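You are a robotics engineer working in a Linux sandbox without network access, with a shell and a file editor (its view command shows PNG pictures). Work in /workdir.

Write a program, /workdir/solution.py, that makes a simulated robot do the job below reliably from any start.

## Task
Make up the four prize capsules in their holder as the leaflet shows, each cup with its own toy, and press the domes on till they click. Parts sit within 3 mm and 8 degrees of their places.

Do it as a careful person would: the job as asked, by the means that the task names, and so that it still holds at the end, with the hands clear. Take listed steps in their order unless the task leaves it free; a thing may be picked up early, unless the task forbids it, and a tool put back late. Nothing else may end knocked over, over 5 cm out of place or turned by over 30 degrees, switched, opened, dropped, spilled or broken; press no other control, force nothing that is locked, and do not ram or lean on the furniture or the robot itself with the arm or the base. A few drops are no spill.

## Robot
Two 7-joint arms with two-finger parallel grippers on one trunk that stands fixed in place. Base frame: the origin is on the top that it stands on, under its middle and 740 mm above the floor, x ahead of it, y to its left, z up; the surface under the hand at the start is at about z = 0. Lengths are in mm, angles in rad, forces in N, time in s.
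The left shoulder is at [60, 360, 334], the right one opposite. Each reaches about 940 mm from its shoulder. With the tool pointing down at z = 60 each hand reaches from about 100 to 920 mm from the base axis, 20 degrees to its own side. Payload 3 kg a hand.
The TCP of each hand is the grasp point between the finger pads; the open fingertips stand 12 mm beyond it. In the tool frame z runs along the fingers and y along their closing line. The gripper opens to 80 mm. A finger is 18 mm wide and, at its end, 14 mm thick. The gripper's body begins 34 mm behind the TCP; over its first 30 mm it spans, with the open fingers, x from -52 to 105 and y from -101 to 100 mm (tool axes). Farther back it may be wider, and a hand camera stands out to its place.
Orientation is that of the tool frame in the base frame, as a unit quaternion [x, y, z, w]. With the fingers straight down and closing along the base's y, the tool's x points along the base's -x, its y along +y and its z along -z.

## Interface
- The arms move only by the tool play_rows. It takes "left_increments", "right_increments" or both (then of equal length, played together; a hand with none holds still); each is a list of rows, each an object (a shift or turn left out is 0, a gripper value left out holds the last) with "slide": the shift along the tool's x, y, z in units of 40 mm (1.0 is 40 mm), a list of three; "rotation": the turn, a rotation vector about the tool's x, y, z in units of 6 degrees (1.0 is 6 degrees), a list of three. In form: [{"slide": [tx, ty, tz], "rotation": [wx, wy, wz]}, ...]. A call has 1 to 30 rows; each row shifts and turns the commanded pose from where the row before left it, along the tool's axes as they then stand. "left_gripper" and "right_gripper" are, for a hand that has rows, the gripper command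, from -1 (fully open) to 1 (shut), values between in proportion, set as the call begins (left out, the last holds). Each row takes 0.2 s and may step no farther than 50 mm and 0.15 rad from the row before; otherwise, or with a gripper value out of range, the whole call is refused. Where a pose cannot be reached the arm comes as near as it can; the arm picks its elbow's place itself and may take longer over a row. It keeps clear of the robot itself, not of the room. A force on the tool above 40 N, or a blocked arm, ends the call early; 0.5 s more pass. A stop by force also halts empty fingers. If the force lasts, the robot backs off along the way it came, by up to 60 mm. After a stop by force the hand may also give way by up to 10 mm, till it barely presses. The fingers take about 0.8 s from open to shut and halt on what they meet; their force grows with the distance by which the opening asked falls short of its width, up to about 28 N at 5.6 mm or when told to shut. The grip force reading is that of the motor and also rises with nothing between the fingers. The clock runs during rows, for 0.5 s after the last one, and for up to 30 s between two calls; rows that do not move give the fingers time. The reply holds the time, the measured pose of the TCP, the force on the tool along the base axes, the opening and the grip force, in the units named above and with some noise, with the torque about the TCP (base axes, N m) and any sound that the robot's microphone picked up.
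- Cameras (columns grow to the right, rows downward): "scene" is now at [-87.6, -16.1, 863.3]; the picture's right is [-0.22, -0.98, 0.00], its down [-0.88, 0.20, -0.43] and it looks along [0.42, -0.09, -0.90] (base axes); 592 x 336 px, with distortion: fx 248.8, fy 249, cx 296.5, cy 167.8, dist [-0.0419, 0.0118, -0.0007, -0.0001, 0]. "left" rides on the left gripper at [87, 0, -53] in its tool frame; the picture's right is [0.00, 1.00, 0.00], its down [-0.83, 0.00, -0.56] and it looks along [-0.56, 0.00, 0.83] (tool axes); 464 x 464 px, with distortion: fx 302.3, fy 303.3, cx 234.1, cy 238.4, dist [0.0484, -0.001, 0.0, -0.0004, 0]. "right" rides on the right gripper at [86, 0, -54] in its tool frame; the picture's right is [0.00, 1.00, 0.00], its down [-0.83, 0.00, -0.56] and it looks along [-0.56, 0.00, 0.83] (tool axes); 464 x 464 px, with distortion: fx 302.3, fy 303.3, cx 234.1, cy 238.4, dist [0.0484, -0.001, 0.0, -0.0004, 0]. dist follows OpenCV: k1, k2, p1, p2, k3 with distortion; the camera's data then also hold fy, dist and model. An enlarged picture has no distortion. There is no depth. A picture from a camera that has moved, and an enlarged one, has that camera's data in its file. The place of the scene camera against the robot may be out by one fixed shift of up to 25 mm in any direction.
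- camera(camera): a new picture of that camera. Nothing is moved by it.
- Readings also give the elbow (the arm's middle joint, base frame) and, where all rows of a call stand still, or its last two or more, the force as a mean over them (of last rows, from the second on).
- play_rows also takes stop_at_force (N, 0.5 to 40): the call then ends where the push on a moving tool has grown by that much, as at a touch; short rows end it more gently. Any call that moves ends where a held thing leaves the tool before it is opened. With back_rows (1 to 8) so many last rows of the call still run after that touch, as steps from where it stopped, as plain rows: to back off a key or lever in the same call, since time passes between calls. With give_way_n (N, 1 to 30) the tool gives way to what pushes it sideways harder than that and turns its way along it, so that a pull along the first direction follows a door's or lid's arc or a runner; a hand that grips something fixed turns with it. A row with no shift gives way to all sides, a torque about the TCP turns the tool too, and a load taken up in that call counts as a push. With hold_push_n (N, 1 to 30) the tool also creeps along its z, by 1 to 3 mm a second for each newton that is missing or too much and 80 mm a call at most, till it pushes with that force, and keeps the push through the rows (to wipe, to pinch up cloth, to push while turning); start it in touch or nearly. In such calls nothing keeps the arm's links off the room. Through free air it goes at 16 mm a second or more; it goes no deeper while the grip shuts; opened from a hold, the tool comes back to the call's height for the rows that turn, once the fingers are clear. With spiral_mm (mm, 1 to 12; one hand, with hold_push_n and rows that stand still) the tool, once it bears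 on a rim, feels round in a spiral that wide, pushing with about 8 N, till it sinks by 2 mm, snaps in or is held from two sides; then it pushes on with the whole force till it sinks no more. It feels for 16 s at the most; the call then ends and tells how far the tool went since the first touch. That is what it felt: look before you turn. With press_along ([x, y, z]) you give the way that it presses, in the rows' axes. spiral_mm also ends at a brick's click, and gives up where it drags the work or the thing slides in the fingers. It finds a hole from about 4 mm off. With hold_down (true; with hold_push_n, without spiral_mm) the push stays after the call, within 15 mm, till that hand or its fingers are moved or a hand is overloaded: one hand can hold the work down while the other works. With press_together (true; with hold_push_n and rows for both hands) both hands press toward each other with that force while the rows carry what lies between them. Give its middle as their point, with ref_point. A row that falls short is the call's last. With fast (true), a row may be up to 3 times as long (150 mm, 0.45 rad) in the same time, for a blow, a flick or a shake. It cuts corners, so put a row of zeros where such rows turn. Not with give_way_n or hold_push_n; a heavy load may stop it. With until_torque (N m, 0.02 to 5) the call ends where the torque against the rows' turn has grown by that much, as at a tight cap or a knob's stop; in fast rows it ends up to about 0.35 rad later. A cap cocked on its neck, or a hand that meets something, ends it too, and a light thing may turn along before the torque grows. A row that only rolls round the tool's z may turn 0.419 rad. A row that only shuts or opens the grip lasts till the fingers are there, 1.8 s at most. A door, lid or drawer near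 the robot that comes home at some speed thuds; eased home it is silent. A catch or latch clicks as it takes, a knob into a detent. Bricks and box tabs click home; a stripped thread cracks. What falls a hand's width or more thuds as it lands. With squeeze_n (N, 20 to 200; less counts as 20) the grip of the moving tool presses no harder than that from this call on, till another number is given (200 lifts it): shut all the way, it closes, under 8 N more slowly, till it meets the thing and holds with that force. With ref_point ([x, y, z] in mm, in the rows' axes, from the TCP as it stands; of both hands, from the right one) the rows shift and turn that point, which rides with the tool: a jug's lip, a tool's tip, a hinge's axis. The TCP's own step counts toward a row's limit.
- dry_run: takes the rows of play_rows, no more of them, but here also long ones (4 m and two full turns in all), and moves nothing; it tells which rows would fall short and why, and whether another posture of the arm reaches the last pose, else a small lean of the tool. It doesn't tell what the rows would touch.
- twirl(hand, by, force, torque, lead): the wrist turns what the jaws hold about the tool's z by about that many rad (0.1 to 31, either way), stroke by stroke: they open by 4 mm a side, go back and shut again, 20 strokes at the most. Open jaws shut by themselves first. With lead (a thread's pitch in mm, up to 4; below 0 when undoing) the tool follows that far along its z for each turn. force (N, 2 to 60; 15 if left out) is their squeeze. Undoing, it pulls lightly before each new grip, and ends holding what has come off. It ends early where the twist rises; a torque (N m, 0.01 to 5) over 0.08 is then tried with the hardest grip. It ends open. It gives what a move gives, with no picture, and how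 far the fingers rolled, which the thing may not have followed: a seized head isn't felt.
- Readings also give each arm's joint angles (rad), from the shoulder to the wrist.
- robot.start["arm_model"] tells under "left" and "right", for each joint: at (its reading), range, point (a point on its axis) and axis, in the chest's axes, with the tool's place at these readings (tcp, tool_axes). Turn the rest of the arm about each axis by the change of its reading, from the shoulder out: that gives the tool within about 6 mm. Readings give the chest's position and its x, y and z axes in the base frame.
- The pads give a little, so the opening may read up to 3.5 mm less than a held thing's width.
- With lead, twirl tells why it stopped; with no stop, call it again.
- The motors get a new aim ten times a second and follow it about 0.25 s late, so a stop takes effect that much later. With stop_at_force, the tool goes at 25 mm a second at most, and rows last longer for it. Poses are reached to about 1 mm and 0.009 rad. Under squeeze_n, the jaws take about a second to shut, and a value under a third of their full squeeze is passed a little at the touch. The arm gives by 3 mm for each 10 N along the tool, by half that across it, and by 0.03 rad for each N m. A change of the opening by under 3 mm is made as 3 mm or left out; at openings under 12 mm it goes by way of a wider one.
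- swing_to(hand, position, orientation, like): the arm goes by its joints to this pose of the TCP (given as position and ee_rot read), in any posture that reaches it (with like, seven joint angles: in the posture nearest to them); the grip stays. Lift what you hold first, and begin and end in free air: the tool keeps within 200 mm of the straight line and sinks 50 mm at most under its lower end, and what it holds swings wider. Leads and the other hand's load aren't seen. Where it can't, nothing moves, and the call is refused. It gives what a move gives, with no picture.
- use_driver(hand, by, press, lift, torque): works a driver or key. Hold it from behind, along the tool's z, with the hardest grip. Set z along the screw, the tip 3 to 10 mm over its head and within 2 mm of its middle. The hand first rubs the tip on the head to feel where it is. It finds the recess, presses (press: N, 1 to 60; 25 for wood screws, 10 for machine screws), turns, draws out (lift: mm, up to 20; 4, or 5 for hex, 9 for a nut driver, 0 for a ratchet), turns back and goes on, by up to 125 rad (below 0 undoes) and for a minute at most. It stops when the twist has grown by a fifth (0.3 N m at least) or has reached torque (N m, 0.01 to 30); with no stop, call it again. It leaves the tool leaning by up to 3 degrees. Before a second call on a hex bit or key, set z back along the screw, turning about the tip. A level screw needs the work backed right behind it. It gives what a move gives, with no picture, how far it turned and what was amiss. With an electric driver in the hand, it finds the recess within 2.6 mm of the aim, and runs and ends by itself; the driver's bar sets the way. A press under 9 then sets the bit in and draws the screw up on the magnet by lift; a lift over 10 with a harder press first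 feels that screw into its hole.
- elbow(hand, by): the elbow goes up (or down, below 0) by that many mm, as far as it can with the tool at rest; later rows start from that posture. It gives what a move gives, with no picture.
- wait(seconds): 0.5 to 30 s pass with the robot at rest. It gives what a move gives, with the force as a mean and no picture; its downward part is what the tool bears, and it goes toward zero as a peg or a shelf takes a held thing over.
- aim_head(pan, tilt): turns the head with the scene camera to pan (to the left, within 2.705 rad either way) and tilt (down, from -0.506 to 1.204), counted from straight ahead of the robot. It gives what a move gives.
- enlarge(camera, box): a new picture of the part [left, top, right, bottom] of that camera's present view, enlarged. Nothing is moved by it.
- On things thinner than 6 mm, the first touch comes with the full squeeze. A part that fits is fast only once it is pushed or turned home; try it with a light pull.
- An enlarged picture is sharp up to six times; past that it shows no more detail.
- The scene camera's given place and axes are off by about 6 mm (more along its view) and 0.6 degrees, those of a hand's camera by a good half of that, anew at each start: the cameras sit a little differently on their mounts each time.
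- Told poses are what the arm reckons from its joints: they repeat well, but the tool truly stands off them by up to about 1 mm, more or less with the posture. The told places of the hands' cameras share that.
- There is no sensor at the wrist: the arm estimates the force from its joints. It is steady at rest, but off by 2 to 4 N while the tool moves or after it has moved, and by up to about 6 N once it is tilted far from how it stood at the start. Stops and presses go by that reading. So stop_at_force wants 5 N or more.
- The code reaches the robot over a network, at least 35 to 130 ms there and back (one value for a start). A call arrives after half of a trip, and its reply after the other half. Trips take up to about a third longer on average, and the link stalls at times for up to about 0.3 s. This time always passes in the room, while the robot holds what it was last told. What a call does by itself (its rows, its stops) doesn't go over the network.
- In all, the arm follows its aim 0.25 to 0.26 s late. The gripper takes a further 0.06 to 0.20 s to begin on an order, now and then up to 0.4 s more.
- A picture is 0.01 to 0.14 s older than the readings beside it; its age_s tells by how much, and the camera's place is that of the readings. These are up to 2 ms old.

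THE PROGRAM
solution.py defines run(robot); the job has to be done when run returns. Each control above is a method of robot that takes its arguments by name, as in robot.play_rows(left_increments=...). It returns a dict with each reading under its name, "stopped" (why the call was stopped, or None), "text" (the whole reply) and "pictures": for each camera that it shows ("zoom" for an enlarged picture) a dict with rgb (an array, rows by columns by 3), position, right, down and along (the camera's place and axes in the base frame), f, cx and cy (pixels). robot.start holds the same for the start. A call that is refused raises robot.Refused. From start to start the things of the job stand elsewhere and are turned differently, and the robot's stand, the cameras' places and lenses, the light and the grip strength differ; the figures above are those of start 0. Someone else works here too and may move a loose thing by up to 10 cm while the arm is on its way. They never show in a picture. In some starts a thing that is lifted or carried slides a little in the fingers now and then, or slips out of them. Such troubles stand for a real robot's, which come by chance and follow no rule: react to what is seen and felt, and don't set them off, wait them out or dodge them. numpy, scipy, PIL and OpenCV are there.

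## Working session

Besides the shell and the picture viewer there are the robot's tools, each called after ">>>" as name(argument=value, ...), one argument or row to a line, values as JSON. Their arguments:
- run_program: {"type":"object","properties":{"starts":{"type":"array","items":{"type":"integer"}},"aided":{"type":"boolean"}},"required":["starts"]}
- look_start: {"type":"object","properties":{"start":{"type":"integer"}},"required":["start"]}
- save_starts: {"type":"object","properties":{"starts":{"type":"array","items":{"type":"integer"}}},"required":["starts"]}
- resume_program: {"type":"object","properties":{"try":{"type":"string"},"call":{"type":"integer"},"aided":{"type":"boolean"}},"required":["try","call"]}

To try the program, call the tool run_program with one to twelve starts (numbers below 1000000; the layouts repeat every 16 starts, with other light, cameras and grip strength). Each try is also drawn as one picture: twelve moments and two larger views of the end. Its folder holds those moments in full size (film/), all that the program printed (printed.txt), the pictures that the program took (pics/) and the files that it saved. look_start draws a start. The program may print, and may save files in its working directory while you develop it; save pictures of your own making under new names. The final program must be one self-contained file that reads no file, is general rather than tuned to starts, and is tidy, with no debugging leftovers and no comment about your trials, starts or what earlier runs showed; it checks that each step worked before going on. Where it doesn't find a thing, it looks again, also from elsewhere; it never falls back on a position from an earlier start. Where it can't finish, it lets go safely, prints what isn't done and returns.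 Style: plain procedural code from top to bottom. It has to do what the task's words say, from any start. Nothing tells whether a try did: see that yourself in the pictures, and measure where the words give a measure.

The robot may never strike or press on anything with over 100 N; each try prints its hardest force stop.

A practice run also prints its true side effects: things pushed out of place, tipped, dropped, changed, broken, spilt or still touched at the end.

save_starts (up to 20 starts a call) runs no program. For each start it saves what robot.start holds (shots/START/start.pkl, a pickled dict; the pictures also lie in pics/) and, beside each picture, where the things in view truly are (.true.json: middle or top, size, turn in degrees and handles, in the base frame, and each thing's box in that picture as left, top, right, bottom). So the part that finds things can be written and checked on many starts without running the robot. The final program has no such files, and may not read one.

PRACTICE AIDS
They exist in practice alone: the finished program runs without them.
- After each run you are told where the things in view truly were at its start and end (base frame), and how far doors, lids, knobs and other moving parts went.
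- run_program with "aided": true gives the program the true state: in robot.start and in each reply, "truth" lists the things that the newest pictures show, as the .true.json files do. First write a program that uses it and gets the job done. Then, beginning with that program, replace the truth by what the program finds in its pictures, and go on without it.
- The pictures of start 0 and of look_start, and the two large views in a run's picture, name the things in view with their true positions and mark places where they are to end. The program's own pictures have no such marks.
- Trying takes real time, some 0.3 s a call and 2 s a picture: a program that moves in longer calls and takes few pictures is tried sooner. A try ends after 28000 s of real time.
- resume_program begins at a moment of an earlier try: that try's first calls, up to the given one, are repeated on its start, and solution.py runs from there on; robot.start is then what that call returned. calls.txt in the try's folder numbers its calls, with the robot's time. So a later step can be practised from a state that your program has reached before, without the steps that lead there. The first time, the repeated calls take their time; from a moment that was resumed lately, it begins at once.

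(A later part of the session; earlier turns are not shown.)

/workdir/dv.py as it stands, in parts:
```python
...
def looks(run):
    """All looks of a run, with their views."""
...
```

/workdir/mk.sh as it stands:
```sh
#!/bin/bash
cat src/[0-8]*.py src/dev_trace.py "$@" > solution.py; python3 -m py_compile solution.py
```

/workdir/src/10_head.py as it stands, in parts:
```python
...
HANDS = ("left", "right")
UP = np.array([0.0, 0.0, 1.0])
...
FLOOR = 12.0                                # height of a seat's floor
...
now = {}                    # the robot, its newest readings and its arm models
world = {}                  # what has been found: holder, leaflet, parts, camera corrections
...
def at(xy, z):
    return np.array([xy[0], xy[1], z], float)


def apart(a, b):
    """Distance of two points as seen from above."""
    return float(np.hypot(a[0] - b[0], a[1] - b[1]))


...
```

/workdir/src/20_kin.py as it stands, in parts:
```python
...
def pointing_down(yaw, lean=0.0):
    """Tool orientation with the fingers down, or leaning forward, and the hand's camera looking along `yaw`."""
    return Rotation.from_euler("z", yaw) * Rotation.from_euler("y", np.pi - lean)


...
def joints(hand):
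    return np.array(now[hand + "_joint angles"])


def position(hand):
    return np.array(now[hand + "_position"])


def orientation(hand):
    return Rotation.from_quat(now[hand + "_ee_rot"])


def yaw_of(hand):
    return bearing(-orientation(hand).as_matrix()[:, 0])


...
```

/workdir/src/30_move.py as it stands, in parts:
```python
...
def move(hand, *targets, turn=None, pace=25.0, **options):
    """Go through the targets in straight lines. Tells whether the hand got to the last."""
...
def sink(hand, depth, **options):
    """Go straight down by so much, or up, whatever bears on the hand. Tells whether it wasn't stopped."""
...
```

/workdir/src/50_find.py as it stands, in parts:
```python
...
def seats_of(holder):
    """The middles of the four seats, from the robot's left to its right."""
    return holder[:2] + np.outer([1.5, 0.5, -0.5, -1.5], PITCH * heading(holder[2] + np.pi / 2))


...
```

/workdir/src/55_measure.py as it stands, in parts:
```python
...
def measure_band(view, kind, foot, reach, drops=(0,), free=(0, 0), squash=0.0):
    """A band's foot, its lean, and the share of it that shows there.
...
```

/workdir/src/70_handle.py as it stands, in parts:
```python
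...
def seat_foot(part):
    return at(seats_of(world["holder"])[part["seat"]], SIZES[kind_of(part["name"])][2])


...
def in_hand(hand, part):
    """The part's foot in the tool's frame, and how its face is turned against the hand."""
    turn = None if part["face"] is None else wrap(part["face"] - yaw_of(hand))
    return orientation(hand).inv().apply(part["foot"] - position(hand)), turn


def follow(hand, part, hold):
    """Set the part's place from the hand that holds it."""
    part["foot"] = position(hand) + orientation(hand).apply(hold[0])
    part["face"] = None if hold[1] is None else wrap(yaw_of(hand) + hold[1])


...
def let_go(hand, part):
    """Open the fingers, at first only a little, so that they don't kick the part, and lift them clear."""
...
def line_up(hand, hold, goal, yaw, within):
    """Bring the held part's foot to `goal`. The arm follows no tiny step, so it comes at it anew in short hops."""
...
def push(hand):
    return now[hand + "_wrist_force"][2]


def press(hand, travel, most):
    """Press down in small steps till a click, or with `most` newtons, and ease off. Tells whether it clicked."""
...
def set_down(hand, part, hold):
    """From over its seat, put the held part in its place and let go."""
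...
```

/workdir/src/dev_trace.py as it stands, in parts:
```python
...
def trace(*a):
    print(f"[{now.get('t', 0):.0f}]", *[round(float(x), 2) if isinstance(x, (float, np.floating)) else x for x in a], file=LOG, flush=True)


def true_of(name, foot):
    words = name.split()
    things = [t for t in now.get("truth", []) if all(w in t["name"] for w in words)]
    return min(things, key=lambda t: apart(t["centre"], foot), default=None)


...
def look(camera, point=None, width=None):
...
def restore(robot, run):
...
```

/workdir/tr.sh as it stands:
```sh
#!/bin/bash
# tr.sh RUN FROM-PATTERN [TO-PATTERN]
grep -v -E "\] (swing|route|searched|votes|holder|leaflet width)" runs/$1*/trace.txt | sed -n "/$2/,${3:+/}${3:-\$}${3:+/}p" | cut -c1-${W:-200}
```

```bash
cd /workdir && python3 sm.py 027 028 029 030
```

```text
## runs/027_start1 Not done: no arm can get to the dome
[67] STOPPED play_rows stopped in row 4 (right hand): the force on the tool changed by as much as was asked; the commanded pose now lies on the row's   <pink cup 0 >
[87] held (3, 0.1) 1.0 [ 1.9   0.82 -1.37] [0.53 0.64 0.94] 0.81  <blue cup 1 >
[278] ===== frog 3 [ 343.41 -249.2    16.  ]
[280] SET RIGHT frog -1.1 [-3.17 -0.74  0.  ] -76.92  <frog 3 >
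[298] ===== frog 3 [ 343.44 -249.25   16.  ]
[301] SET RIGHT frog -4.4 [-0.89  0.86  0.  ] 0.92  <frog 3 >
[321] ===== frog 3 [ 341.12 -250.89   16.  ]
[322] SET RIGHT frog -0.56 [-1.74  0.58  0.  ] 71.64  <frog 3 >
[341] ===== frog 3 [ 342.01 -250.76   16.  ]
 [345]
## runs/027_start14 Not done: the dome doesn't get into its place
[71] STOPPED play_rows stopped in row 4 (left hand): the force on the tool changed by as much as was asked; the commanded pose now lies on the row's l  <pink cup 0 >
[107] BRING orange cup 2  right 0.3 4.78
[129] ===== orange cup 2 [120. 140.   0.]
[148] held (3, 0.1) 1.25 [ 2.02  0.13 -1.  ] [-0.31  0.44  1.19] 0.89  <orange cup 2 >
[234] BRING cat 1  left 0 185.68
[258] ===== cat 1 [ 380. -220.    0.]
[340] ===== frog 3 [ 337.33 -150.13   16.  ]
[341] SET RIGHT frog 0.01 [ 2.74 -0.08  0.  ] 88.29  <frog 3 >
[360] ===== frog 3 [ 337.43 -149.95   16.  ]
[363] SET RIGHT frog -0.47 [-2.05  0.02  0.  ] 89.3  <frog 3 >
[383] ===== frog 3 [ 342.13 -150.34   16.  ]
[507] ===== dome 3 [ 272.5 -462.     0. ]
[518] ===== dome 3 [ 272.5 -462.     0. ]
[530] ===== dome 3 [ 272.5 -462.     0. ]
[541] ===== dome 3 [ 272.5 -462.     0. ]
[553] ===== dome 3 [ 272.5 -462.     0. ]
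[564] ===== dome 3 [ 272.5 -462.     0. ]
[576] ===== dome 3 [ 272.5 -462.     0. ]
[593] refused it found no way there; nothing moved  <dome 3 >
[593] LOST dome [ 273.25 -468.13   45.87] None (False, None, 46.6) | err [-1.75 -0.13 -0.13] tilt 0  <dome 3 >
[595] LOST dome [ 273.25 -468.13   45.87] None 0 | err [-4.75 -6.13 45.87] tilt 0  <dome 3 >
cup 0.6 dol 6.3/-3 dom 0.6 | cup 1.3 cat 1.3/0 dom 1.3 | cup 1.4 chi 1.4/-1 dom 1.4 [595]
## runs/027_start3 Not done: the chick doesn't get into its place
[112] loose  11
[136] held (3, 0.1) 0.75 [ 3.39  0.52 -1.8 ] [-0.79  0.96  0.67] 0.65  <pink cup 0 >
[296] held [-0.13  0.24  0.  ] 4.06  <cat 1 >
[307] ===== cat 1 [339.55 -90.39  16.  ]
[309] SET RIGHT cat 4.42 [0.2  0.42 0.  ] 0.34  <cat 1 >
[329] ===== cat 1 [339.35 -90.78  16.  ]
[358] refused it found no way there; nothing moved  <chick 2 >
[358] LOST chick [ 234.55 -316.21   96.75] 41.7 (False, None, 18.0) | err [-3.45 13.79 15.75] tilt 62 yaw err -38.3  <chick 2 >
[361] LOST chick [ 234.55 -316.21   96.75] 41.7 0 | err [ 16.55  29.79 106.75] tilt 107 yaw err 5.7  <chick 2 >
[366] ===== chick 2 [ 220. -342.    0.]
[378] BRING chick 2  left 0.42 29.61
[394] ===== chick 2 [ 220.08 -343.79    0.  ]
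[396] BRING chick 2  left 0.42 29.87
[412] ===== chick 2 [ 218.26 -347.44    0.  ]
[414] BRING chick 2  left 0.42 26.97
[430] ===== chick 2 [ 212.98 -349.46    0.  ]
[432] BRING chick 2  left 0.54 36.45
[447] ===== chick 2 [ 209.86 -355.06    0.  ]
[449] BRING chick 2  left 0.54 33.05
[449] ===== chick 2 [ 242.26 -372.22    0.  ]
[479] BRING chick 2  left 0.42 31.66
[495] ===== chick 2 [ 241.6 -372.8    0. ]
[497] BRING chick 2  left 0.42 33.9
 [506]
## runs/027_start5 Not done: the chick doesn't get into its place
[116] loose  11
[163] held (3, 0.1) 1.15 [ 1.77  0.21 -1.03] [0.46 0.43 1.08] 1.0  <blue cup 1 >
[214] held (3, 0.1) 1.25 [ 2.03  0.18 -1.18] [0.33 0.76 1.18] 1.0  <purple cup 3 >
[298] ===== cat 1 [ 341.53 -190.47   16.  ]
[306] BRING chick 2  left 0.42 7.26
[332] ===== chick 2 [ 280. -420.    0.]
[359] refused it found no way there; nothing moved  <chick 2 >
[359] LOST chick [ 279.83 -418.98   46.3 ] -23.4 (False, None, 18.0) | err [-0.17  1.02  0.3 ] tilt 0 yaw err 0.6  <chick 2 >
[362] LOST chick [ 279.83 -418.98   46.3 ] -23.4 0 | err [-0.17  1.02 46.3 ] tilt 0 yaw err 0.6  <chick 2 >
[369] ===== chick 2 [ 280.  -418.5    0. ]
[390] refused it found no way there; nothing moved  <chick 2 >
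[390] LOST chick [ 279.11 -418.58   46.1 ] -23.5 (False, None, 18.0) | err [0.11 0.42 0.1 ] tilt 0 yaw err 0.5  <chick 2 >
[392] LOST chick [ 279.11 -418.58   46.1 ] -23.5 0 | err [13.11 34.42 51.1 ] tilt 107 yaw err 171.5  <chick 2 >
[398] ===== chick 2 [ 269.5 -450.     0. ]
[418] BRING chick 2  right 0.54 107.58
[434] ===== chick 2 [ 268.48 -452.08    0.  ]
[458] BRING chick 2  right 0.54 103.27
[474] ===== chick 2 [ 262.83 -455.7     0.  ]
[500] BRING chick 2  right 0.54 101.04
[515] ===== chick 2 [ 257.79 -459.23    0.  ]
[540] BRING chick 2  right 0.54 95.49
[556] ===== chick 2 [ 249.76 -463.08    0.  ]
[581] BRING chick 2  right 0.54 93.33
 [591]
```

```bash
cd /workdir && grep -B7 -A1 refused runs/027_start3/trace.txt | cut -c1-190 | tail -10; grep -B5 refused runs/027_start5/trace.txt | cut -c1-190 | head -6; sed -n '/===== dome 3/,$p' runs/027_start14/trace.txt | cut -c1-170 | sed -n '1,14p'; grep -B4 refused runs/027_start14/trace.txt | cut -c1-190; W=170 ./tr.sh 027_start14 "===== frog" "===== dome 1" | grep -v -E "\] (over|eased|sight)"
```

```text
[343] sight chick 0.95 [ 0.52 -0.5 ]
[343] face chick [ 281.6  -512.51    0.  ] 42.7 True | err [-0.4  -0.51  0.  ] tilt 0 yaw err -0.3
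[350] face chick [ 281.41 -512.82    0.  ] 42.8 True | err [-0.59 -0.82  0.  ] tilt 0 yaw err -0.2
[353] gripped 18.0 [-0.7  -0.19 -0.1 ]
[354] route 4 [12. 30.  5.]
[356] swing right [ 260. -429.  101.] [ 1.29  0.74 -1.73  2.99  1.26  1.39  0.8 ] [ 1.3   0.74 -1.73  2.99  1.26  1.4   0.8 ] None
[358] swing right [ 240. -346.  113.] [ 1.    0.14 -1.53  2.94  0.84  1.3   0.73] [ 1.01  0.15 -1.53  2.94  0.85  1.32  0.72] None
[358] refused it found no way there; nothing moved
[358] LOST chick [ 234.55 -316.21   96.75] 41.7 (False, None, 18.0) | err [-3.45 13.79 15.75] tilt 62 yaw err -38.3
[348] sight chick 0.94 [-0.02 -0.03]
[348] face chick [ 279.68 -419.08    0.  ] -23.8 True | err [-0.32  0.92  0.  ] tilt 0 yaw err 0.2
[354] face chick [ 279.45 -419.12    0.  ] -23.5 True | err [-0.55  0.88  0.  ] tilt 0 yaw err 0.5
[357] gripped 18.0 [-0.08  0.18  0.1 ]
[359] route 1 [12. 30.  6.]
[359] refused it found no way there; nothing moved
[489] ===== dome 3 [ 272.5 -462.     0. ]
[489] route 2 [12. 30. 14.]
[492] swing left [455. 280. 255.] [ 1.08 -0.25 -0.93  2.41 -0.01  1.2   0.11] [ 1.02 -0.23 -0.87  2.41  0.01  1.2   0.09] None
[494] swing left [570. 632. 409.] [ 1.32 -0.25 -1.77  1.8   0.    1.29  0.  ] [ 1.32 -0.25 -1.77  1.8   0.01  1.29 -0.01] None
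[494] route 2 [12. 30.  7.]
[497] swing right [ 398. -529.  246.] [-0.33 -0.5  -0.3   2.91  1.26  0.58  0.17] [-0.32 -0.5  -0.31  2.92  1.26  0.57  0.17] None
[499] swing right [ 272. -462.   60.] [-0.87  0.26  0.62  2.73  2.5  -0.25  0.36] [-0.87  0.26  0.62  2.74  2.48 -0.24  0.39] None
[499] sight dome 0.88 [ 1.44 -5.78]
[499] band dome [ 273.94 -467.78    0.  ] None 0.38 | err [-1.06 -0.78  0.  ] tilt 0
[499] route 2 [12. 30.  7.]
[502] swing right [ 394. -525.  246.] [-0.4  -0.52 -0.21  2.93  1.24  0.58  0.19] [-0.4  -0.52 -0.21  2.93  1.24  0.57  0.2 ] None
[504] swing right [ 514. -589.  425.] [ 0.38 -0.25 -0.83  2.02  0.    1.29  0.  ] [ 0.39 -0.25 -0.84  2.01  0.    1.29 -0.  ] None
[504] route 1 [12. 30. 15.]
[507] swing left [514. 589. 425.] [ 0.38 -0.25 -0.83  2.02  0.    1.29  0.  ] [ 0.38 -0.25 -0.83  2.02  0.    1.29  0.  ] None
[582] band dome [ 273.58 -468.6    -0.  ] None 0.66 | err [-1.42 -1.6  -0.  ] tilt 0
[588] band dome [ 273.35 -467.6    -0.63] None 0.97 | err [-1.65 -0.6  -0.63] tilt 0
[591] gripped 46.6 [ 0.32  0.6  -0.2 ]
[593] route 1 [12. 30.  6.]
[593] refused it found no way there; nothing moved
[313] ===== frog 3 [179.5 -90.    0. ]
[315] face frog [183.21 -90.93   0.  ] 101.6 True | err [ 0.21 -0.93  0.  ] tilt 0 yaw err -0.4
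[318] face frog [182.95 -91.3    0.  ] 100.6 True | err [-0.05 -1.3   0.  ] tilt 0 yaw err -1.4
[324] face frog [182.66 -92.02   0.  ] 102.2 True | err [-0.34 -2.02  0.  ] tilt 0 yaw err 0.2
[327] gripped 23.0 [-0.15  0.3   0.2 ]
[331] under [ 0.64 -0.49 -4.  ] 0.81
[331] face frog [ 341.35 -150.01   60.8 ] -179.5 True | err [ 1.35 -1.01 -0.2 ] tilt 0 yaw err -0.5
[331] held [-0.28 -0.23 -0.  ] -0.57
[332] line up [-0.09 -0.04] 0.3
[334] down [ 340.  -150.6   51.9] None 0.2
[340] face frog [ 337.33 -150.13   16.  ] -179.4 True | err [ 0.33 -0.13  0.  ] tilt 0 yaw err 0.6
[340] ring [ -0.27  -0.43 -16.  ] 0.39
[340] sits frog [-2.72  0.06  0.  ] 0.66
[340] ===== frog 3 [ 337.33 -150.13   16.  ]
[341] face frog [ 337.43 -149.95   16.  ] 179.9 True | err [0.43 0.05 0.  ] tilt 0 yaw err -0.1
[341] ring [ -0.14  -0.27 -16.  ] 0.37
[341] sits frog [-2.74  0.08  0.  ] 0.01
[341] SET RIGHT frog 0.01 [ 2.74 -0.08  0.  ] 88.29
[354] nudged 24.1 [ 0.23 -0.27 35.5 ] 0.1
[360] ===== frog 3 [ 337.43 -149.95   16.  ]
[363] face frog [ 342.13 -150.34   16.  ] -179.6 True | err [ 1.13 -0.34  0.  ] tilt 0 yaw err 0.4
[363] ring [ -0.23  -0.56 -16.  ] 0.42
[363] sits frog [ 2.05 -0.02  0.  ] 0.47
[363] SET RIGHT frog -0.47 [-2.05  0.02  0.  ] 89.3
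[376] nudged 22.1 [ 0.32  0.32 34.6 ] 8.9
[383] ===== frog 3 [ 342.13 -150.34   16.  ]
[386] face frog [ 341.21 -150.35   16.  ] -179.5 True | err [ 0.21 -0.35  0.  ] tilt 0 yaw err 0.5
[386] ring [ -0.99  -0.44 -16.  ] 0.17
[386] sits frog [ 0.89 -0.59  0.  ] 0.61
[386] ===== dome 0 [431.5 -33.    0. ]
[392] band dome [433.42 -33.6   -0.  ] None 0.92 | err [-0.58 -0.6  -0.  ] tilt 0
[398] band dome [433.12 -33.68   0.5 ] None 0.99 | err [-0.88 -0.68  0.5 ] tilt 0
[401] gripped 46.6 [0.18 0.1  0.1 ]
[409] line up [-0.39  0.12] 0.0
[409] under [  0.06  -0.48 -22.  ] 0.89
[409] held (3, 0.1) 0.01 [-0.08 -0.02  0.06] [-0.16 -0.34 -0.03] 0.89
[409] held (3, 0) 0.01 [ 0.52 -0.02 -0.43] [ 0.   -0.    0.17] 0.89
[409] held (0, 0) 0.01 [-0.03 -0.01 -0.  ] [-0.   -0.   -0.07] 0.78
[410] line up [-0.25 -0.23] 0.2
[411] line up [ 0.05 -0.23] 0.0
[413] press [340.1  90.3  48.6] 2.0 0 52.0
[414] press [340.2  90.2  48.6] 4.7 0 52.0
[415] press [340.5  89.8  48.5] 12.1 0 52.0
[416] press [340.9  89.5  48. ] 11.0 0 52.0
[417] press [341.   89.4  47.9] 13.7 0 52.0
[418] press [341.3  89.2  47.7] 18.8 0 52.0
[419] press [341.1  89.   46.5] 19.2 1 52.0
[420] down [340.7  89.7  47. ] None 5.2
[424] capsule True (array([340.53,  89.92,  34.  ]), array([0., 0., 0.]), 0.7430555555555556) (array([339.92,  90.04,  -0.  ]), array([ 0.,  0., -0.]), 0.4513888888888889
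[424] TRUE [('cup', array([-0.59, -0.24, 25.  ]), 9.0, 0), ('doll', array([ 5.41, -3.24, 32.  ]), -93.0, 0), ('dome', array([-0.59, -0.24, 50.  ]), 14.0, 0)]
[424] ===== dome 1 [ 184.  -208.5    0. ]
```

```bash
cd /workdir && awk '$2>397 && $2<425' runs/027_start14/calls.txt | tr '\n' ';'; cat > dev_calls.py <<'E'

plain_call = call
WATCH = [None]


def call(name, **a):
    r = plain_call(name, **a)
    if name == "play_rows" and WATCH[0] is not None:
        h = "left" if "left_increments" in a else "right"
        spot = seats_of(world["holder"])[WATCH[0]]
        trace("   ", position(h) - at(spot, 0), now[h + "_finger_gap"], now[h + "_wrist_force"], now["clicks"], [(t["name"].split()[-1], *np.round(np.array(t["centre"]) - at(spot, 0), 1).tolist(), int(t["yaw"]), t["tilt"]) for t in now.get("truth", []) if apart(t["centre"], spot) < 25])
    return r
E
cat > e17.py <<'E'


def run(robot):
    restore(robot, "027_start14")
    hand = min(HANDS, key=lambda h: position(h)[2])
    part = {"name": "dome", "seat": 0, "foot": position(hand) - 13.5 * UP, "face": None}
    WATCH[0] = 0
    trace(hand, joints(hand))
    set_down(hand, part, in_hand(hand, part))
E
./mk.sh dev_calls.py e17.py
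```

```text
289 397.8 s play_rows;290 397.9 s enlarge;291 401.2 s play_rows;292 402.8 s play_rows;293 405.0 s swing_to;294 407.6 s swing_to;295 408.6 s play_rows;296 408.7 s enlarge;297 408.8 s enlarge;298 410.0 s play_rows;299 411.2 s play_rows;300 412.1 s play_rows;301 413.1 s play_rows;302 414.0 s play_rows;303 414.9 s play_rows;304 415.9 s play_rows;305 416.9 s play_rows;306 417.8 s play_rows;307 418.8 s play_rows;308 419.7 s play_rows;309 422.3 s play_rows;310 423.9 s play_rows;311 423.9 s enlarge;
```

>>> resume_program(
  try="027_start14",
  call=296,
  aided=true,
)

```text
start 14: the program ran to its end; ended at 426 s after 15 calls; force stops 0; side effects: none; picture: runs/028_start14/film.png
truly, at the start (base frame, mm): pink capsule cup middle [434.0, 398.0, 13.0], turned 24.0 degrees; toy doll middle [253.0, 74.0, 16.0], turned 46.0 degrees; blue capsule cup middle [134.0, 115.0, 13.0], turned -17.0 degrees; toy cat middle [421.0, -197.0, 18.0], turned 151.0 degrees; orange capsule cup middle [69.0, 217.0, 13.0], turned -150.0 degrees; toy chick middle [233.0, -138.0, 16.0], turned -104.0 degrees; purple capsule cup middle [471.0, 305.0, 13.0], turned 128.0 degrees; toy frog middle [183.0, -90.0, 15.0], turned -168.0 degrees; clear capsule dome middle [183.0, -209.0, 16.0], turned 71.0 degrees; clear capsule dome middle [275.0, -467.0, 16.0], turned 178.0 degrees; clear capsule dome middle [434.0, -33.0, 16.0], turned -105.0 degrees; clear capsule dome middle [391.0, -345.0, 16.0], turned -81.0 degrees; capsule leaflet middle [616.0, 8.0, 133.0], turned -101.0 degrees; gift box leaflet middle [901.0, 330.0, 133.0], turned 90.0 degrees
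truly, at the end (base frame, mm): pink capsule cup middle [339.0, 90.0, 25.0], turned 9.0 degrees; toy doll middle [340.0, 91.0, 32.0], turned -91.0 degrees; blue capsule cup middle [340.0, 9.0, 25.0], turned -47.0 degrees; toy cat middle [340.0, 9.0, 34.0], turned -90.0 degrees; orange capsule cup middle [339.0, -70.0, 25.0], turned 150.0 degrees; toy chick middle [339.0, -70.0, 32.0], turned -91.0 degrees; purple capsule cup middle [340.0, -150.0, 25.0], turned 112.0 degrees; toy frog middle [341.0, -150.0, 31.0], turned -90.0 degrees; clear capsule dome middle [183.0, -209.0, 16.0], turned 71.0 degrees; clear capsule dome middle [275.0, -467.0, 16.0], turned 178.0 degrees; clear capsule dome middle [339.0, 90.0, 50.0], turned 14.0 degrees; clear capsule dome middle [391.0, -345.0, 16.0], turned -81.0 degrees; capsule leaflet middle [616.0, 8.0, 133.0], turned -101.0 degrees
```

```bash
cd /workdir && cut -c1-230 runs/028*/trace.txt | grep -v -E "\] (press|held|over)"
```

```text
[409] restored 408.6 408.7 set_down {'name': 'dome', 'seat': 0, 'foot': array([340.98,  90.12,  54.  ]), 'face': None}
[409] left [0.77 0.17 0.   2.75 0.   0.22 0.24]
[410]     [-0.19  0.06 67.  ] 52.0 [0.5, 1.0, 0.2] 0 [('cup', -0.6, -0.2, 25.0, 10, 0), ('doll', 0.4, -0.2, 32.0, -91, 0), ('dome', -0.6, 0.8, 70.0, 14, 0)]
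[410] line up [ 0.19 -0.06] -0.5
[410] under [ -0.05  -0.59 -22.  ] 0.94
[411]     [-1.59  0.26 55.7 ] 52.0 [1.7, 0.4, 2.0] 0 [('cup', -0.6, -0.2, 25.0, 10, 0), ('doll', 0.4, -0.2, 32.0, -91, 0), ('dome', -1.6, 0.8, 59.0, 14, 0)]
[411] line up [ 0.56 -0.27] 0.2
[412]     [-0.69  0.16 55.8 ] 52.0 [1.3, 0.1, -1.3] 0 [('cup', -0.6, -0.2, 25.0, 10, 0), ('doll', 0.4, -0.2, 32.0, -91, 0), ('dome', -1.6, 0.8, 59.0, 14, 0)]
[412] line up [-0.34 -0.17] 0.3
[413]     [-0.69 -0.34 55.6 ] 52.0 [0.9, -0.2, 0.1] 0 [('cup', -0.6, -0.2, 25.0, 10, 0), ('doll', 0.4, -0.2, 32.0, -91, 0), ('dome', -1.6, 0.8, 59.0, 14, 0)]
[413] line up [-0.34  0.33] 0.1
[414]     [-0.99 -0.34 56.  ] 52.0 [-1.0, -0.6, 0.1] 0 [('cup', -0.6, -0.2, 25.0, 10, 0), ('doll', 0.4, -0.2, 32.0, -91, 0), ('dome', -1.6, -0.2, 59.0, 14, 0)]
[414] line up [-0.04  0.33] 0.5
[415]     [-0.89 -0.24 50.4 ] 52.0 [0.8, -0.6, 0.7] 0 [('cup', -1.6, -0.2, 25.0, 9, 0), ('doll', -0.6, 0.8, 32.0, -91, 0), ('dome', -1.6, 0.8, 53.0, 14, 0)]
[416]     [-0.89 -0.14 49.3 ] 52.0 [1.0, -0.4, 1.4] 0 [('cup', -1.6, -0.2, 25.0, 9, 0), ('doll', -0.6, 0.8, 32.0, -91, 0), ('dome', -1.6, 0.8, 52.0, 14, 0)]
[418]     [-0.89 -0.44 48.2 ] 52.0 [-2.1, 2.3, 15.9] 0 [('cup', -1.6, -0.2, 25.0, 9, 0), ('doll', -0.6, 0.8, 32.0, -91, 0), ('dome', -1.6, -0.2, 51.0, 14, 0)]
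[419]     [-0.69 -0.54 48.  ] 52.0 [-1.1, 2.1, 17.7] 0 [('cup', -0.6, -0.2, 25.0, 9, 0), ('doll', -0.6, 0.8, 32.0, -91, 0), ('dome', -0.6, -0.2, 51.0, 14, 0)]
[420]     [-0.89 -0.44 47.1 ] 52.0 [1.0, -0.1, 11.9] 1 [('cup', -1.6, -0.2, 25.0, 9, 0), ('doll', -0.6, 0.8, 32.0, -91, 0), ('dome', -1.6, -0.2, 50.0, 14, 0)]
[421]     [-0.79 -0.54 47.1 ] 52.0 [2.0, -0.9, 8.6] 1 [('cup', -1.6, -0.2, 25.0, 9, 0), ('doll', -0.6, 0.8, 32.0, -91, 0), ('dome', -1.6, -0.2, 50.0, 14, 0)]
[421] eased [339.8  89.7  47.1] 7.9
[421] down [339.8  89.7  47.1] None 8.6
[424]     [-0.89 -0.24 48.3 ] 59.9 [1.9, -1.5, -0.1] 1 [('cup', -1.6, -0.2, 25.0, 9, 0), ('doll', -0.6, 0.8, 32.0, -91, 0), ('dome', -1.6, -0.2, 50.0, 14, 0)]
[426]     [-1.59  0.06 93.4 ] 59.9 [1.1, -0.6, 0.7] 1 [('cup', -1.6, -0.2, 25.0, 9, 0), ('doll', -0.6, 0.8, 32.0, -91, 0), ('dome', -1.6, -0.2, 50.0, 14, 0)]
```

```bash
cd /workdir && cat > e17.py <<'E'


def run(robot):
    global line_up
    part = restore(robot, "027_start14")
    hand = min(HANDS, key=lambda h: position(h)[2])
    WATCH[0] = 0
    spot = seats_of(world["holder"])[0]
    move(hand, at((340.2, 90.6), 55.5), pace=8)
    move(hand, at((340.2, 90.6), 55.5) + [2, 0, 4], at((340.2, 90.5), 55.5), pace=5)
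    sink(hand, 5, pace=5)
    press(hand, 3, 30)
    let_go(hand, part)
E
./mk.sh dev_calls.py e17.py; grep -n "doll" runs/027_start14/trace.txt | tail -6 | cut -c1-150; python3 - <<'E'
from dv import *
for l in looks('runs/027_start14'):
    if 215<l['now']['t']<430:
        t=[t for t in l['now'].get('truth',[]) if 'doll' in t['name']]
        if t and (t[0]['centre']!=globals().get('last')): last=t[0]['centre']; print(l['now']['t'],l['by'],last,t[0]['yaw'])
E
```

```text
151:[203] face doll [253.9   72.72   0.  ] -43.6 True | err [ 0.9  -1.28  0.  ] tilt 0 yaw err 0.4
156:[212] face doll [339.98  90.77  47.9 ] -179.1 True | err [-1.02 -0.23 -0.1 ] tilt 0 yaw err 0.9
158:[212] over doll [339.98  90.77  47.9 ] -179.1 0 | err [-1.02 -0.23 -0.1 ] tilt 0 yaw err 0.9
161:[220] face doll [340.3   90.15  16.  ] 179.8 True | err [-0.7   0.15  0.  ] tilt 0 yaw err 0.8
163:[220] sits doll [0.2  0.33 0.  ] 0.17
308:[424] TRUE [('cup', array([-0.59, -0.24, 25.  ]), 9.0, 0), ('doll', array([ 5.41, -3.24, 32.  ]), -93.0, 0), ('dome', array([-0.59, -0.24, 50.  ])
220.1 measure [341.0, 90.0, 32.0] -91.0
423.9 put_in [346.0, 87.0, 32.0] -93.0
```

>>> resume_program(
  try="027_start14",
  call=296,
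  aided=true,
)

```text
start 14: the program ran to its end; ended at 425 s after 14 calls; force stops 0; side effects: none; picture: runs/029_start14/film.png
truly, at the start (base frame, mm): pink capsule cup middle [434.0, 398.0, 13.0], turned 24.0 degrees; toy doll middle [253.0, 74.0, 16.0], turned 46.0 degrees; blue capsule cup middle [134.0, 115.0, 13.0], turned -17.0 degrees; toy cat middle [421.0, -197.0, 18.0], turned 151.0 degrees; orange capsule cup middle [69.0, 217.0, 13.0], turned -150.0 degrees; toy chick middle [233.0, -138.0, 16.0], turned -104.0 degrees; purple capsule cup middle [471.0, 305.0, 13.0], turned 128.0 degrees; toy frog middle [183.0, -90.0, 15.0], turned -168.0 degrees; clear capsule dome middle [183.0, -209.0, 16.0], turned 71.0 degrees; clear capsule dome middle [275.0, -467.0, 16.0], turned 178.0 degrees; clear capsule dome middle [434.0, -33.0, 16.0], turned -105.0 degrees; clear capsule dome middle [391.0, -345.0, 16.0], turned -81.0 degrees; capsule leaflet middle [616.0, 8.0, 133.0], turned -101.0 degrees; gift box leaflet middle [901.0, 330.0, 133.0], turned 90.0 degrees
truly, at the end (base frame, mm): pink capsule cup middle [340.0, 91.0, 25.0], turned 9.0 degrees; toy doll middle [340.0, 92.0, 32.0], turned -92.0 degrees; blue capsule cup middle [340.0, 9.0, 25.0], turned -47.0 degrees; toy cat middle [340.0, 9.0, 34.0], turned -90.0 degrees; orange capsule cup middle [339.0, -70.0, 25.0], turned 150.0 degrees; toy chick middle [339.0, -70.0, 32.0], turned -91.0 degrees; purple capsule cup middle [340.0, -150.0, 25.0], turned 112.0 degrees; toy frog middle [341.0, -150.0, 31.0], turned -90.0 degrees; clear capsule dome middle [183.0, -209.0, 16.0], turned 71.0 degrees; clear capsule dome middle [275.0, -467.0, 16.0],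 turned 178.0 degrees; clear capsule dome middle [340.0, 91.0, 50.0], turned 14.0 degrees; clear capsule dome middle [391.0, -345.0, 16.0], turned -81.0 degrees; capsule leaflet middle [616.0, 8.0, 133.0], turned -101.0 degrees
```

```bash
cd /workdir && cut -c1-230 runs/029*/trace.txt | grep -v -E "\] (press|held|over)"
```

```text
[409] restored 408.6 408.7 set_down {'name': 'dome', 'seat': 0, 'foot': array([340.98,  90.12,  54.  ]), 'face': None}
[410]     [-0.49  0.26 55.3 ] 52.0 [-1.5, 1.5, 1.1] 0 [('cup', -0.6, -0.2, 25.0, 10, 0), ('doll', 0.4, -0.2, 32.0, -91, 0), ('dome', -0.6, 0.8, 58.0, 14, 0)]
[411]     [-0.89  0.26 56.  ] 52.0 [0.6, 0.6, 1.8] 0 [('cup', -0.6, -0.2, 25.0, 10, 0), ('doll', 0.4, -0.2, 32.0, -91, 0), ('dome', -0.6, 0.8, 59.0, 14, 0)]
[412]     [-0.89  0.06 50.6 ] 52.0 [0.6, -0.8, 0.5] 0 [('cup', -1.6, 0.8, 25.0, 8, 0), ('doll', -0.6, 1.8, 32.0, -92, 0), ('dome', -1.6, 0.8, 54.0, 14, 0)]
[413]     [-0.59  0.46 49.5 ] 52.0 [-0.2, -1.2, 0.4] 0 [('cup', -0.6, 0.8, 25.0, 9, 0), ('doll', -0.6, 1.8, 32.0, -92, 0), ('dome', -1.6, 0.8, 52.0, 14, 0)]
[414]     [-0.69  0.26 48.4 ] 52.0 [0.0, -0.8, 3.8] 0 [('cup', -0.6, 0.8, 25.0, 9, 0), ('doll', -0.6, 1.8, 31.0, -92, 0), ('dome', -0.6, 0.8, 51.0, 14, 0)]
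[415]     [-0.39 -0.04 48.3 ] 52.0 [-0.1, -0.6, 6.3] 0 [('cup', -0.6, 0.8, 25.0, 9, 0), ('doll', -0.6, 0.8, 31.0, -92, 0), ('dome', -0.6, 0.8, 51.0, 14, 0)]
[416]     [ 0.11  0.06 48.  ] 52.0 [0.0, -1.2, 9.0] 0 [('cup', -0.6, 0.8, 25.0, 9, 0), ('doll', -0.6, 1.8, 31.0, -92, 0), ('dome', -0.6, 0.8, 51.0, 14, 0)]
[417]     [ 0.11 -0.64 48.  ] 52.0 [0.0, 0.1, 14.0] 0 [('cup', -0.6, -0.2, 25.0, 9, 0), ('doll', 0.4, 0.8, 31.0, -92, 0), ('dome', -0.6, -0.2, 51.0, 14, 0)]
[418]     [ 0.31 -0.94 47.8 ] 52.0 [-0.3, -0.4, 16.9] 0 [('cup', -0.6, -0.2, 25.0, 9, 0), ('doll', 0.4, 0.8, 31.0, -92, 0), ('dome', 0.4, -0.2, 51.0, 14, 0)]
[419]     [ 1.01 -0.94 47.7 ] 52.0 [-0.9, -0.8, 19.7] 0 [('cup', 0.4, -0.2, 25.0, 9, 0), ('doll', 0.4, 0.8, 31.0, -92, 0), ('dome', 0.4, -0.2, 51.0, 14, 0)]
[420]     [ 0.81 -1.24 46.  ] 52.0 [-1.5, 1.6, 18.8] 1 [('cup', 0.4, -0.2, 25.0, 9, 0), ('doll', 0.4, 0.8, 31.0, -92, 0), ('dome', 0.4, -0.2, 50.0, 14, 0)]
[421]     [ 0.31  0.06 46.3 ] 52.0 [2.0, -2.5, 2.7] 1 [('cup', -0.6, 0.8, 25.0, 9, 0), ('doll', 0.4, 1.8, 31.0, -92, 0), ('dome', -0.6, 0.8, 50.0, 14, 0)]
[421] eased [340.9  90.3  46.3] 2.2
[423]     [-0.99  0.26 45.1 ] 60.1 [1.0, -0.2, -0.2] 1 [('cup', -0.6, 0.8, 25.0, 9, 0), ('doll', -0.6, 1.8, 32.0, -92, 0), ('dome', -0.6, 0.8, 50.0, 14, 0)]
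[425]     [ -0.79   0.56 113.5 ] 60.1 [0.3, 0.2, -0.9] 1 [('cup', -0.6, 0.8, 25.0, 9, 0), ('doll', -0.6, 1.8, 32.0, -92, 0), ('dome', -0.6, 0.8, 50.0, 14, 0)]
```

```bash
cd /workdir && cat > e18.py <<'E'


def run(robot):
    part = restore(robot, RUN)
    hand = min(HANDS, key=lambda h: position(h)[2])
    goal = seat_foot(part); hold = in_hand(hand, part); yaw = yaw_of(hand); rng = np.random.default_rng(0); D = []
    R = pointing_down(yaw)

    def see():
        follow(hand, part, hold)
        v = look(hand, (at(goal, 25) + part["foot"] + 15 * UP) / 2, 110)
        cup = [measure_band(v, "cup", at(goal, FLOOR), 4, free=f)[0] for f in ((0, 0), (3, 0))]
        v = look(hand, part["foot"] + 1.5 * UP, 70)
        dome = [orientation(hand).inv().apply(measure_band(v, "dome", part["foot"], 4, free=f, squash=s)[0] - position(hand)) for f, s in (((0, 0), 0), ((3, 0), 0))]
        toy = true_of(world["toys"][part["seat"]], goal)
        return cup, dome, np.array(toy["centre"]), toy["yaw"]

    before = see()
    trace("first", before)
    for k in range(N):
        cup = before[0][0]
        off = rng.normal(0, 0.6, 2) + 0.5 * (goal - cup)[:2]
        pace = (5, 1)[k % 2]
        line_up(hand, (before[1][1], None), at(cup[:2] + off, 42), yaw, 3)
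        sink(hand, 6.2, pace=pace)
        low = position(hand) + orientation(hand).apply(before[1][1]); f = push(hand)
        sink(hand, -6, pace=2)
        move(hand, at(now[hand]["aim"][0], 67.5))
        after = see()
        T = lambda v: R.inv().apply(at(v, 0))[:2]
        trace("TRIAL", pace, "mis", T(low - cup), "z", round(low[2], 1), round(f), "cup moved", T(after[0][0] - cup), "rest", T(low - after[0][0]), "toy", T(after[2] - before[2]).round(0), after[3] - before[3], "cupfree", R.inv().apply(after[0][1] - after[0][0]), "dome", after[1][1], after[1][0][0].round(2))
        before = after
E
(echo 'RUN, N = "027_start14", 30'; cat e18.py) > tmp_tail.py; ./mk.sh tmp_tail.py
```

```text
(no output)
```

>>> resume_program(
  try="027_start14",
  call=296,
  aided=true,
)

```text
start 14: the program ran to its end; ended at 571 s after 182 calls; force stops 0; side effects: prize dome is still touched; picture: runs/030_start14/film.png
truly, at the start (base frame, mm): pink capsule cup middle [434.0, 398.0, 13.0], turned 24.0 degrees; toy doll middle [253.0, 74.0, 16.0], turned 46.0 degrees; blue capsule cup middle [134.0, 115.0, 13.0], turned -17.0 degrees; toy cat middle [421.0, -197.0, 18.0], turned 151.0 degrees; orange capsule cup middle [69.0, 217.0, 13.0], turned -150.0 degrees; toy chick middle [233.0, -138.0, 16.0], turned -104.0 degrees; purple capsule cup middle [471.0, 305.0, 13.0], turned 128.0 degrees; toy frog middle [183.0, -90.0, 15.0], turned -168.0 degrees; clear capsule dome middle [183.0, -209.0, 16.0], turned 71.0 degrees; clear capsule dome middle [275.0, -467.0, 16.0], turned 178.0 degrees; clear capsule dome middle [434.0, -33.0, 16.0], turned -105.0 degrees; clear capsule dome middle [391.0, -345.0, 16.0], turned -81.0 degrees; capsule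 leaflet middle [616.0, 8.0, 133.0], turned -101.0 degrees; gift box leaflet middle [901.0, 330.0, 133.0], turned 90.0 degrees
truly, at the end (base frame, mm): pink capsule cup middle [340.0, 90.0, 25.0], turned 21.0 degrees; toy doll middle [335.0, 95.0, 28.0], turned -35.0 degrees; blue capsule cup middle [340.0, 9.0, 25.0], turned -47.0 degrees; toy cat middle [340.0, 9.0, 34.0], turned -90.0 degrees; orange capsule cup middle [339.0, -70.0, 25.0], turned 150.0 degrees; toy chick middle [339.0, -70.0, 32.0], turned -91.0 degrees; purple capsule cup middle [340.0, -150.0, 25.0], turned 112.0 degrees; toy frog middle [341.0, -150.0, 31.0], turned -90.0 degrees; clear capsule dome middle [183.0, -209.0, 16.0], turned 71.0 degrees; clear capsule dome middle [275.0, -467.0, 16.0], turned 178.0 degrees; clear capsule dome middle [339.0, 91.0, 71.0], turned 16.0 degrees; clear capsule dome middle [391.0, -345.0, 16.0], turned -81.0 degrees; capsule leaflet middle [616.0, 8.0, 133.0], turned -101.0 degrees
```

```bash
cd /workdir && grep -E "TRIAL|first" runs/030*/trace.txt | cut -d' ' -f3- | cut -c1-200
```

```text
([array([340.79,  89.54,  12.  ]), array([340.53,  89.71,  12.35])], [array([-0.53, -0.02, 13.1 ]), array([-0.3 , -0.02, 12.88])], array([341.,  90.,  32.]), -91.0)
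5 mis [1.   0.45] z 35.8 2 cup moved [0.8  0.03] rest [0.2  0.42] toy [1. 1.] -1.0 cupfree [ 0.32  0.01 -0.36] dome [-0.29 -0.   12.87] -0.52
1 mis [-0.41  0.57] z 35.8 1 cup moved [-0.8   0.24] rest [0.39 0.33] toy [0. 0.] 1.0 cupfree [ 0.47  0.   -0.56] dome [-0.29  0.01 12.87] -0.54
5 mis [0.48 0.29] z 35.7 -1 cup moved [-0.25  0.21] rest [0.73 0.07] toy [0. 0.] 0.0 cupfree [ 0.53  0.02 -0.67] dome [-0.3   0.   12.87] -0.54
1 mis [0.14 0.64] z 36.2 1 cup moved [0.08 0.06] rest [0.05 0.59] toy [-0.  1.] 0.0 cupfree [ 0.37  0.01 -0.43] dome [-0.31  0.   12.88] -0.53
5 mis [ 0.69 -0.49] z 36.2 -1 cup moved [ 0.65 -0.81] rest [0.04 0.32] toy [ 1. -1.] 0.0 cupfree [ 0.42  0.04 -0.5 ] dome [-0.3   0.02 12.88] -0.53
1 mis [0.27 0.33] z 35.9 1 cup moved [-0.21 -0.24] rest [0.48 0.56] toy [0. 0.] 0.0 cupfree [ 0.59  0.05 -0.74] dome [-0.3   0.   12.88] -0.53
5 mis [ 1.29 -0.4 ] z 36.0 2 cup moved [0.68 0.25] rest [ 0.61 -0.65] toy [2. 5.] 5.0 cupfree [ 0.39  0.01 -0.46] dome [-0.16  0.01 12.73] -0.47
1 mis [ 0.01 -0.56] z 35.8 -1 cup moved [-0.51 -0.58] rest [0.52 0.02] toy [-1. -3.] -4.0 cupfree [ 0.4   0.01 -0.47] dome [-0.16  0.01 12.72] -0.59
5 mis [0.63 0.19] z 35.9 0 cup moved [0.17 0.01] rest [0.45 0.19] toy [0. 0.] 1.0 cupfree [ 0.4   0.02 -0.48] dome [-0.17 -0.01 12.73] -0.64
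1 mis [-0.06  1.28] z 35.7 1 cup moved [-0.39  1.18] rest [0.32 0.1 ] toy [-0.  1.] 1.0 cupfree [ 0.3   0.01 -0.33] dome [-0.23  0.01 12.76] -0.55
5 mis [0.86 0.35] z 36.0 3 cup moved [-0.2  -0.11] rest [1.06 0.45] toy [0. 2.] 5.0 cupfree [ 0.37  0.08 -0.42] dome [-0.2   0.   12.75] -0.5
1 mis [0.83 0.6 ] z 36.3 2 cup moved [0.26 0.09] rest [0.57 0.51] toy [0. 0.] 0.0 cupfree [ 0.33  0.05 -0.37] dome [-0.21  0.01 12.75] -0.53
5 mis [-0.01  0.74] z 36.2 1 cup moved [-0.44  0.22] rest [0.43 0.52] toy [ -6. -10.] 4.0 cupfree [ 0.49 -0.01 -0.61] dome [-0.16  0.01 12.73] -0.5
1 mis [ 0.06 -0.4 ] z 35.9 0 cup moved [ 0.1  -0.43] rest [-0.04  0.03] toy [0. 0.] 0.0 cupfree [ 0.4  -0.02 -0.49] dome [-0.14  0.01 12.72] -0.49
5 mis [ 0.42 -0.23] z 35.9 0 cup moved [-0.06 -0.12] rest [ 0.48 -0.11] toy [0. 0.] 0.0 cupfree [ 0.34 -0.01 -0.4 ] dome [-0.15  0.01 12.73] -0.48
1 mis [ 1.05 -0.1 ] z 35.9 2 cup moved [ 0.88 -0.26] rest [0.17 0.16] toy [ 2. -0.] 1.0 cupfree [ 0.35 -0.02 -0.44] dome [-0.15  0.   12.73] -0.49
5 mis [-0.18  1.52] z 35.9 0 cup moved [-0.82  0.91] rest [0.64 0.61] toy [-1.  2.] 2.0 cupfree [ 0.4   0.01 -0.5 ] dome [ 0.15 -0.09 12.43] -0.38
1 mis [ 0.22 -0.11] z 36.3 1 cup moved [-0.05 -0.09] rest [ 0.27 -0.02] toy [0. 0.] 0.0 cupfree [ 0.36 -0.01 -0.45] dome [ 0.13 -0.08 12.44] -0.39
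5 mis [ 0.59 -0.43] z 36.2 2 cup moved [-0.02 -0.01] rest [ 0.61 -0.42] toy [0. 0.] 0.0 cupfree [ 0.36  0.   -0.43] dome [ 0.18 -0.07 12.41] -0.38
1 mis [0.82 0.41] z 36.4 4 cup moved [-0.12 -0.01] rest [0.94 0.43] toy [-2.  5.] 46.0 cupfree [ 0.49  0.04 -0.61] dome [ 0.21 -0.06 12.78] -0.1
5 mis [1.48 0.36] z 36.0 2 cup moved [ 0.6  -0.17] rest [0.88 0.54] toy [ 8. -1.] 9.0 cupfree [ 0.4   0.02 -0.46] dome [-0.06  0.11 13.08] 0.05
1 mis [-0.33  0.68] z 36.0 3 cup moved [-0.64  0.04] rest [0.3  0.65] toy [-1.  2.] 3.0 cupfree [ 0.34  0.01 -0.38] dome [ 0.09 -0.   12.86] -0.09
5 mis [0.16 0.02] z 35.9 3 cup moved [-0.15 -0.26] rest [0.31 0.28] toy [ 1. -1.] 0.0 cupfree [ 0.42 -0.   -0.5 ] dome [-0.01 -0.07 13.  ] -0.04
1 mis [0.57 1.01] z 35.6 0 cup moved [0.24 0.15] rest [0.32 0.85] toy [-1.  1.] -4.0 cupfree [ 0.32  0.02 -0.37] dome [-0.04 -0.17 12.46] -0.51
5 mis [-0.12  0.88] z 36.1 2 cup moved [0.22 0.22] rest [-0.35  0.66] toy [ 5. -2.] -10.0 cupfree [ 0.2   0.01 -0.22] dome [-0.77  0.35 12.26] -1.52
1 mis [-1.11 -0.86] z 36.1 1 cup moved [ 0.52 -0.94] rest [-1.63  0.08] toy [ 1. -1.] 1.0 cupfree [ 0.37  0.02 -0.45] dome [-0.55  0.27 12.04] -1.55
5 mis [-0.44  0.47] z 36.3 3 cup moved [0.18 0.27] rest [-0.63  0.2 ] toy [-1. -0.] 0.0 cupfree [ 0.34  0.01 -0.39] dome [-0.44  0.21 12.14] -1.31
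1 mis [-0.21  0.15] z 36.4 2 cup moved [-0.16  0.28] rest [-0.05 -0.13] toy [-10.   1.] -13.0 cupfree [ 0.31  0.   -0.34] dome [-1.25 -0.15 13.18] -1.18
5 mis [-0.57  0.76] z 37.0 3 cup moved [ 0.01 -0.16] rest [-0.58  0.92] toy [ 1. -1.] -1.0 cupfree [ 0.38  0.04 -0.43] dome [-0.62  0.11 12.54] -1.14
1 mis [-0.12 -0.2 ] z 36.5 0 cup moved [ 0.02 -0.17] rest [-0.14 -0.03] toy [11. -1.] 10.0 cupfree [ 0.28  0.   -0.33] dome [-1.19 -0.13 13.25] -1.13
```

```bash
cd /workdir && python3 - <<'E'
s=open('e18.py').read()
a=s.index("        sink(hand, 6.2"); b=s.index("        move(hand, at(now")
s=s[:a]+'''        ev = []; last = np.array(true_of(world["toys"][part["seat"]], goal)["centre"])
        for step in (3, 1.1, 1.1, 1.1, -1.1, -1.1, -1.1, -3):
            sink(hand, step, pace=pace)
            z = (position(hand) + orientation(hand).apply(before[1][1]))[2]
            t = true_of(world["toys"][part["seat"]], goal); c = true_of(world["cups"][part["seat"]], goal)
            d = np.array(t["centre"]) - last; last = np.array(t["centre"])
            ev.append("%.1f" % z + ("!%d" % np.linalg.norm(d) if np.linalg.norm(d) > 1.5 else "") + ("t%d" % c["tilt"] if c["tilt"] else "") + ("z%d" % c["centre"][2] if c["centre"][2] != 25 else "") + ("F%d" % push(hand) if abs(push(hand)) > 3.5 else ""))
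            if len(ev) == 4: low = position(hand) + orientation(hand).apply(before[1][1]); f = push(hand)
'''+s[b:]
a=s.index('        trace("TRIAL"'); b=s.index("        before = after")
s=s[:a]+'''        trace("TRIAL", pace, "mis", T(low - cup).round(1), "cup", T(after[0][0] - cup).round(1), "toy", T(after[2] - before[2]).round(0), " ".join(ev))
        if true_of(world["toys"][part["seat"]], goal)["tilt"] > 10: break
'''+s[b:]
s=s.replace("rng.normal(0, 0.6, 2)","rng.normal(0, 0.4, 2)")
open('e19.py','w').write(s)
E
(echo 'RUN, N = "027_start14", 24'; cat e19.py) > tmp_tail.py; ./mk.sh tmp_tail.py
```

```text
(no output)
```

>>> resume_program(
  try="027_start14",
  call=296,
  aided=true,
)

```text
start 14: the program ran to its end; ended at 673 s after 290 calls; force stops 0; side effects: prize dome is still touched; picture: runs/031_start14/film.png
truly, at the start (base frame, mm): pink capsule cup middle [434.0, 398.0, 13.0], turned 24.0 degrees; toy doll middle [253.0, 74.0, 16.0], turned 46.0 degrees; blue capsule cup middle [134.0, 115.0, 13.0], turned -17.0 degrees; toy cat middle [421.0, -197.0, 18.0], turned 151.0 degrees; orange capsule cup middle [69.0, 217.0, 13.0], turned -150.0 degrees; toy chick middle [233.0, -138.0, 16.0], turned -104.0 degrees; purple capsule cup middle [471.0, 305.0, 13.0], turned 128.0 degrees; toy frog middle [183.0, -90.0, 15.0], turned -168.0 degrees; clear capsule dome middle [183.0, -209.0, 16.0], turned 71.0 degrees; clear capsule dome middle [275.0, -467.0, 16.0], turned 178.0 degrees; clear capsule dome middle [434.0, -33.0, 16.0], turned -105.0 degrees; clear capsule dome middle [391.0, -345.0, 16.0], turned -81.0 degrees; capsule leaflet middle [616.0, 8.0, 133.0], turned -101.0 degrees; gift box leaflet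 middle [901.0, 330.0, 133.0], turned 90.0 degrees
truly, at the end (base frame, mm): pink capsule cup middle [340.0, 91.0, 25.0], turned 19.0 degrees; toy doll middle [337.0, 94.0, 32.0], turned -81.0 degrees; blue capsule cup middle [340.0, 9.0, 25.0], turned -47.0 degrees; toy cat middle [340.0, 9.0, 34.0], turned -90.0 degrees; orange capsule cup middle [339.0, -70.0, 25.0], turned 150.0 degrees; toy chick middle [339.0, -70.0, 32.0], turned -91.0 degrees; purple capsule cup middle [340.0, -150.0, 25.0], turned 112.0 degrees; toy frog middle [341.0, -150.0, 31.0], turned -90.0 degrees; clear capsule dome middle [183.0, -209.0, 16.0], turned 71.0 degrees; clear capsule dome middle [275.0, -467.0, 16.0], turned 178.0 degrees; clear capsule dome middle [341.0, 91.0, 71.0], turned 14.0 degrees; clear capsule dome middle [391.0, -345.0, 16.0], turned -81.0 degrees; capsule leaflet middle [616.0, 8.0, 133.0], turned -101.0 degrees
```

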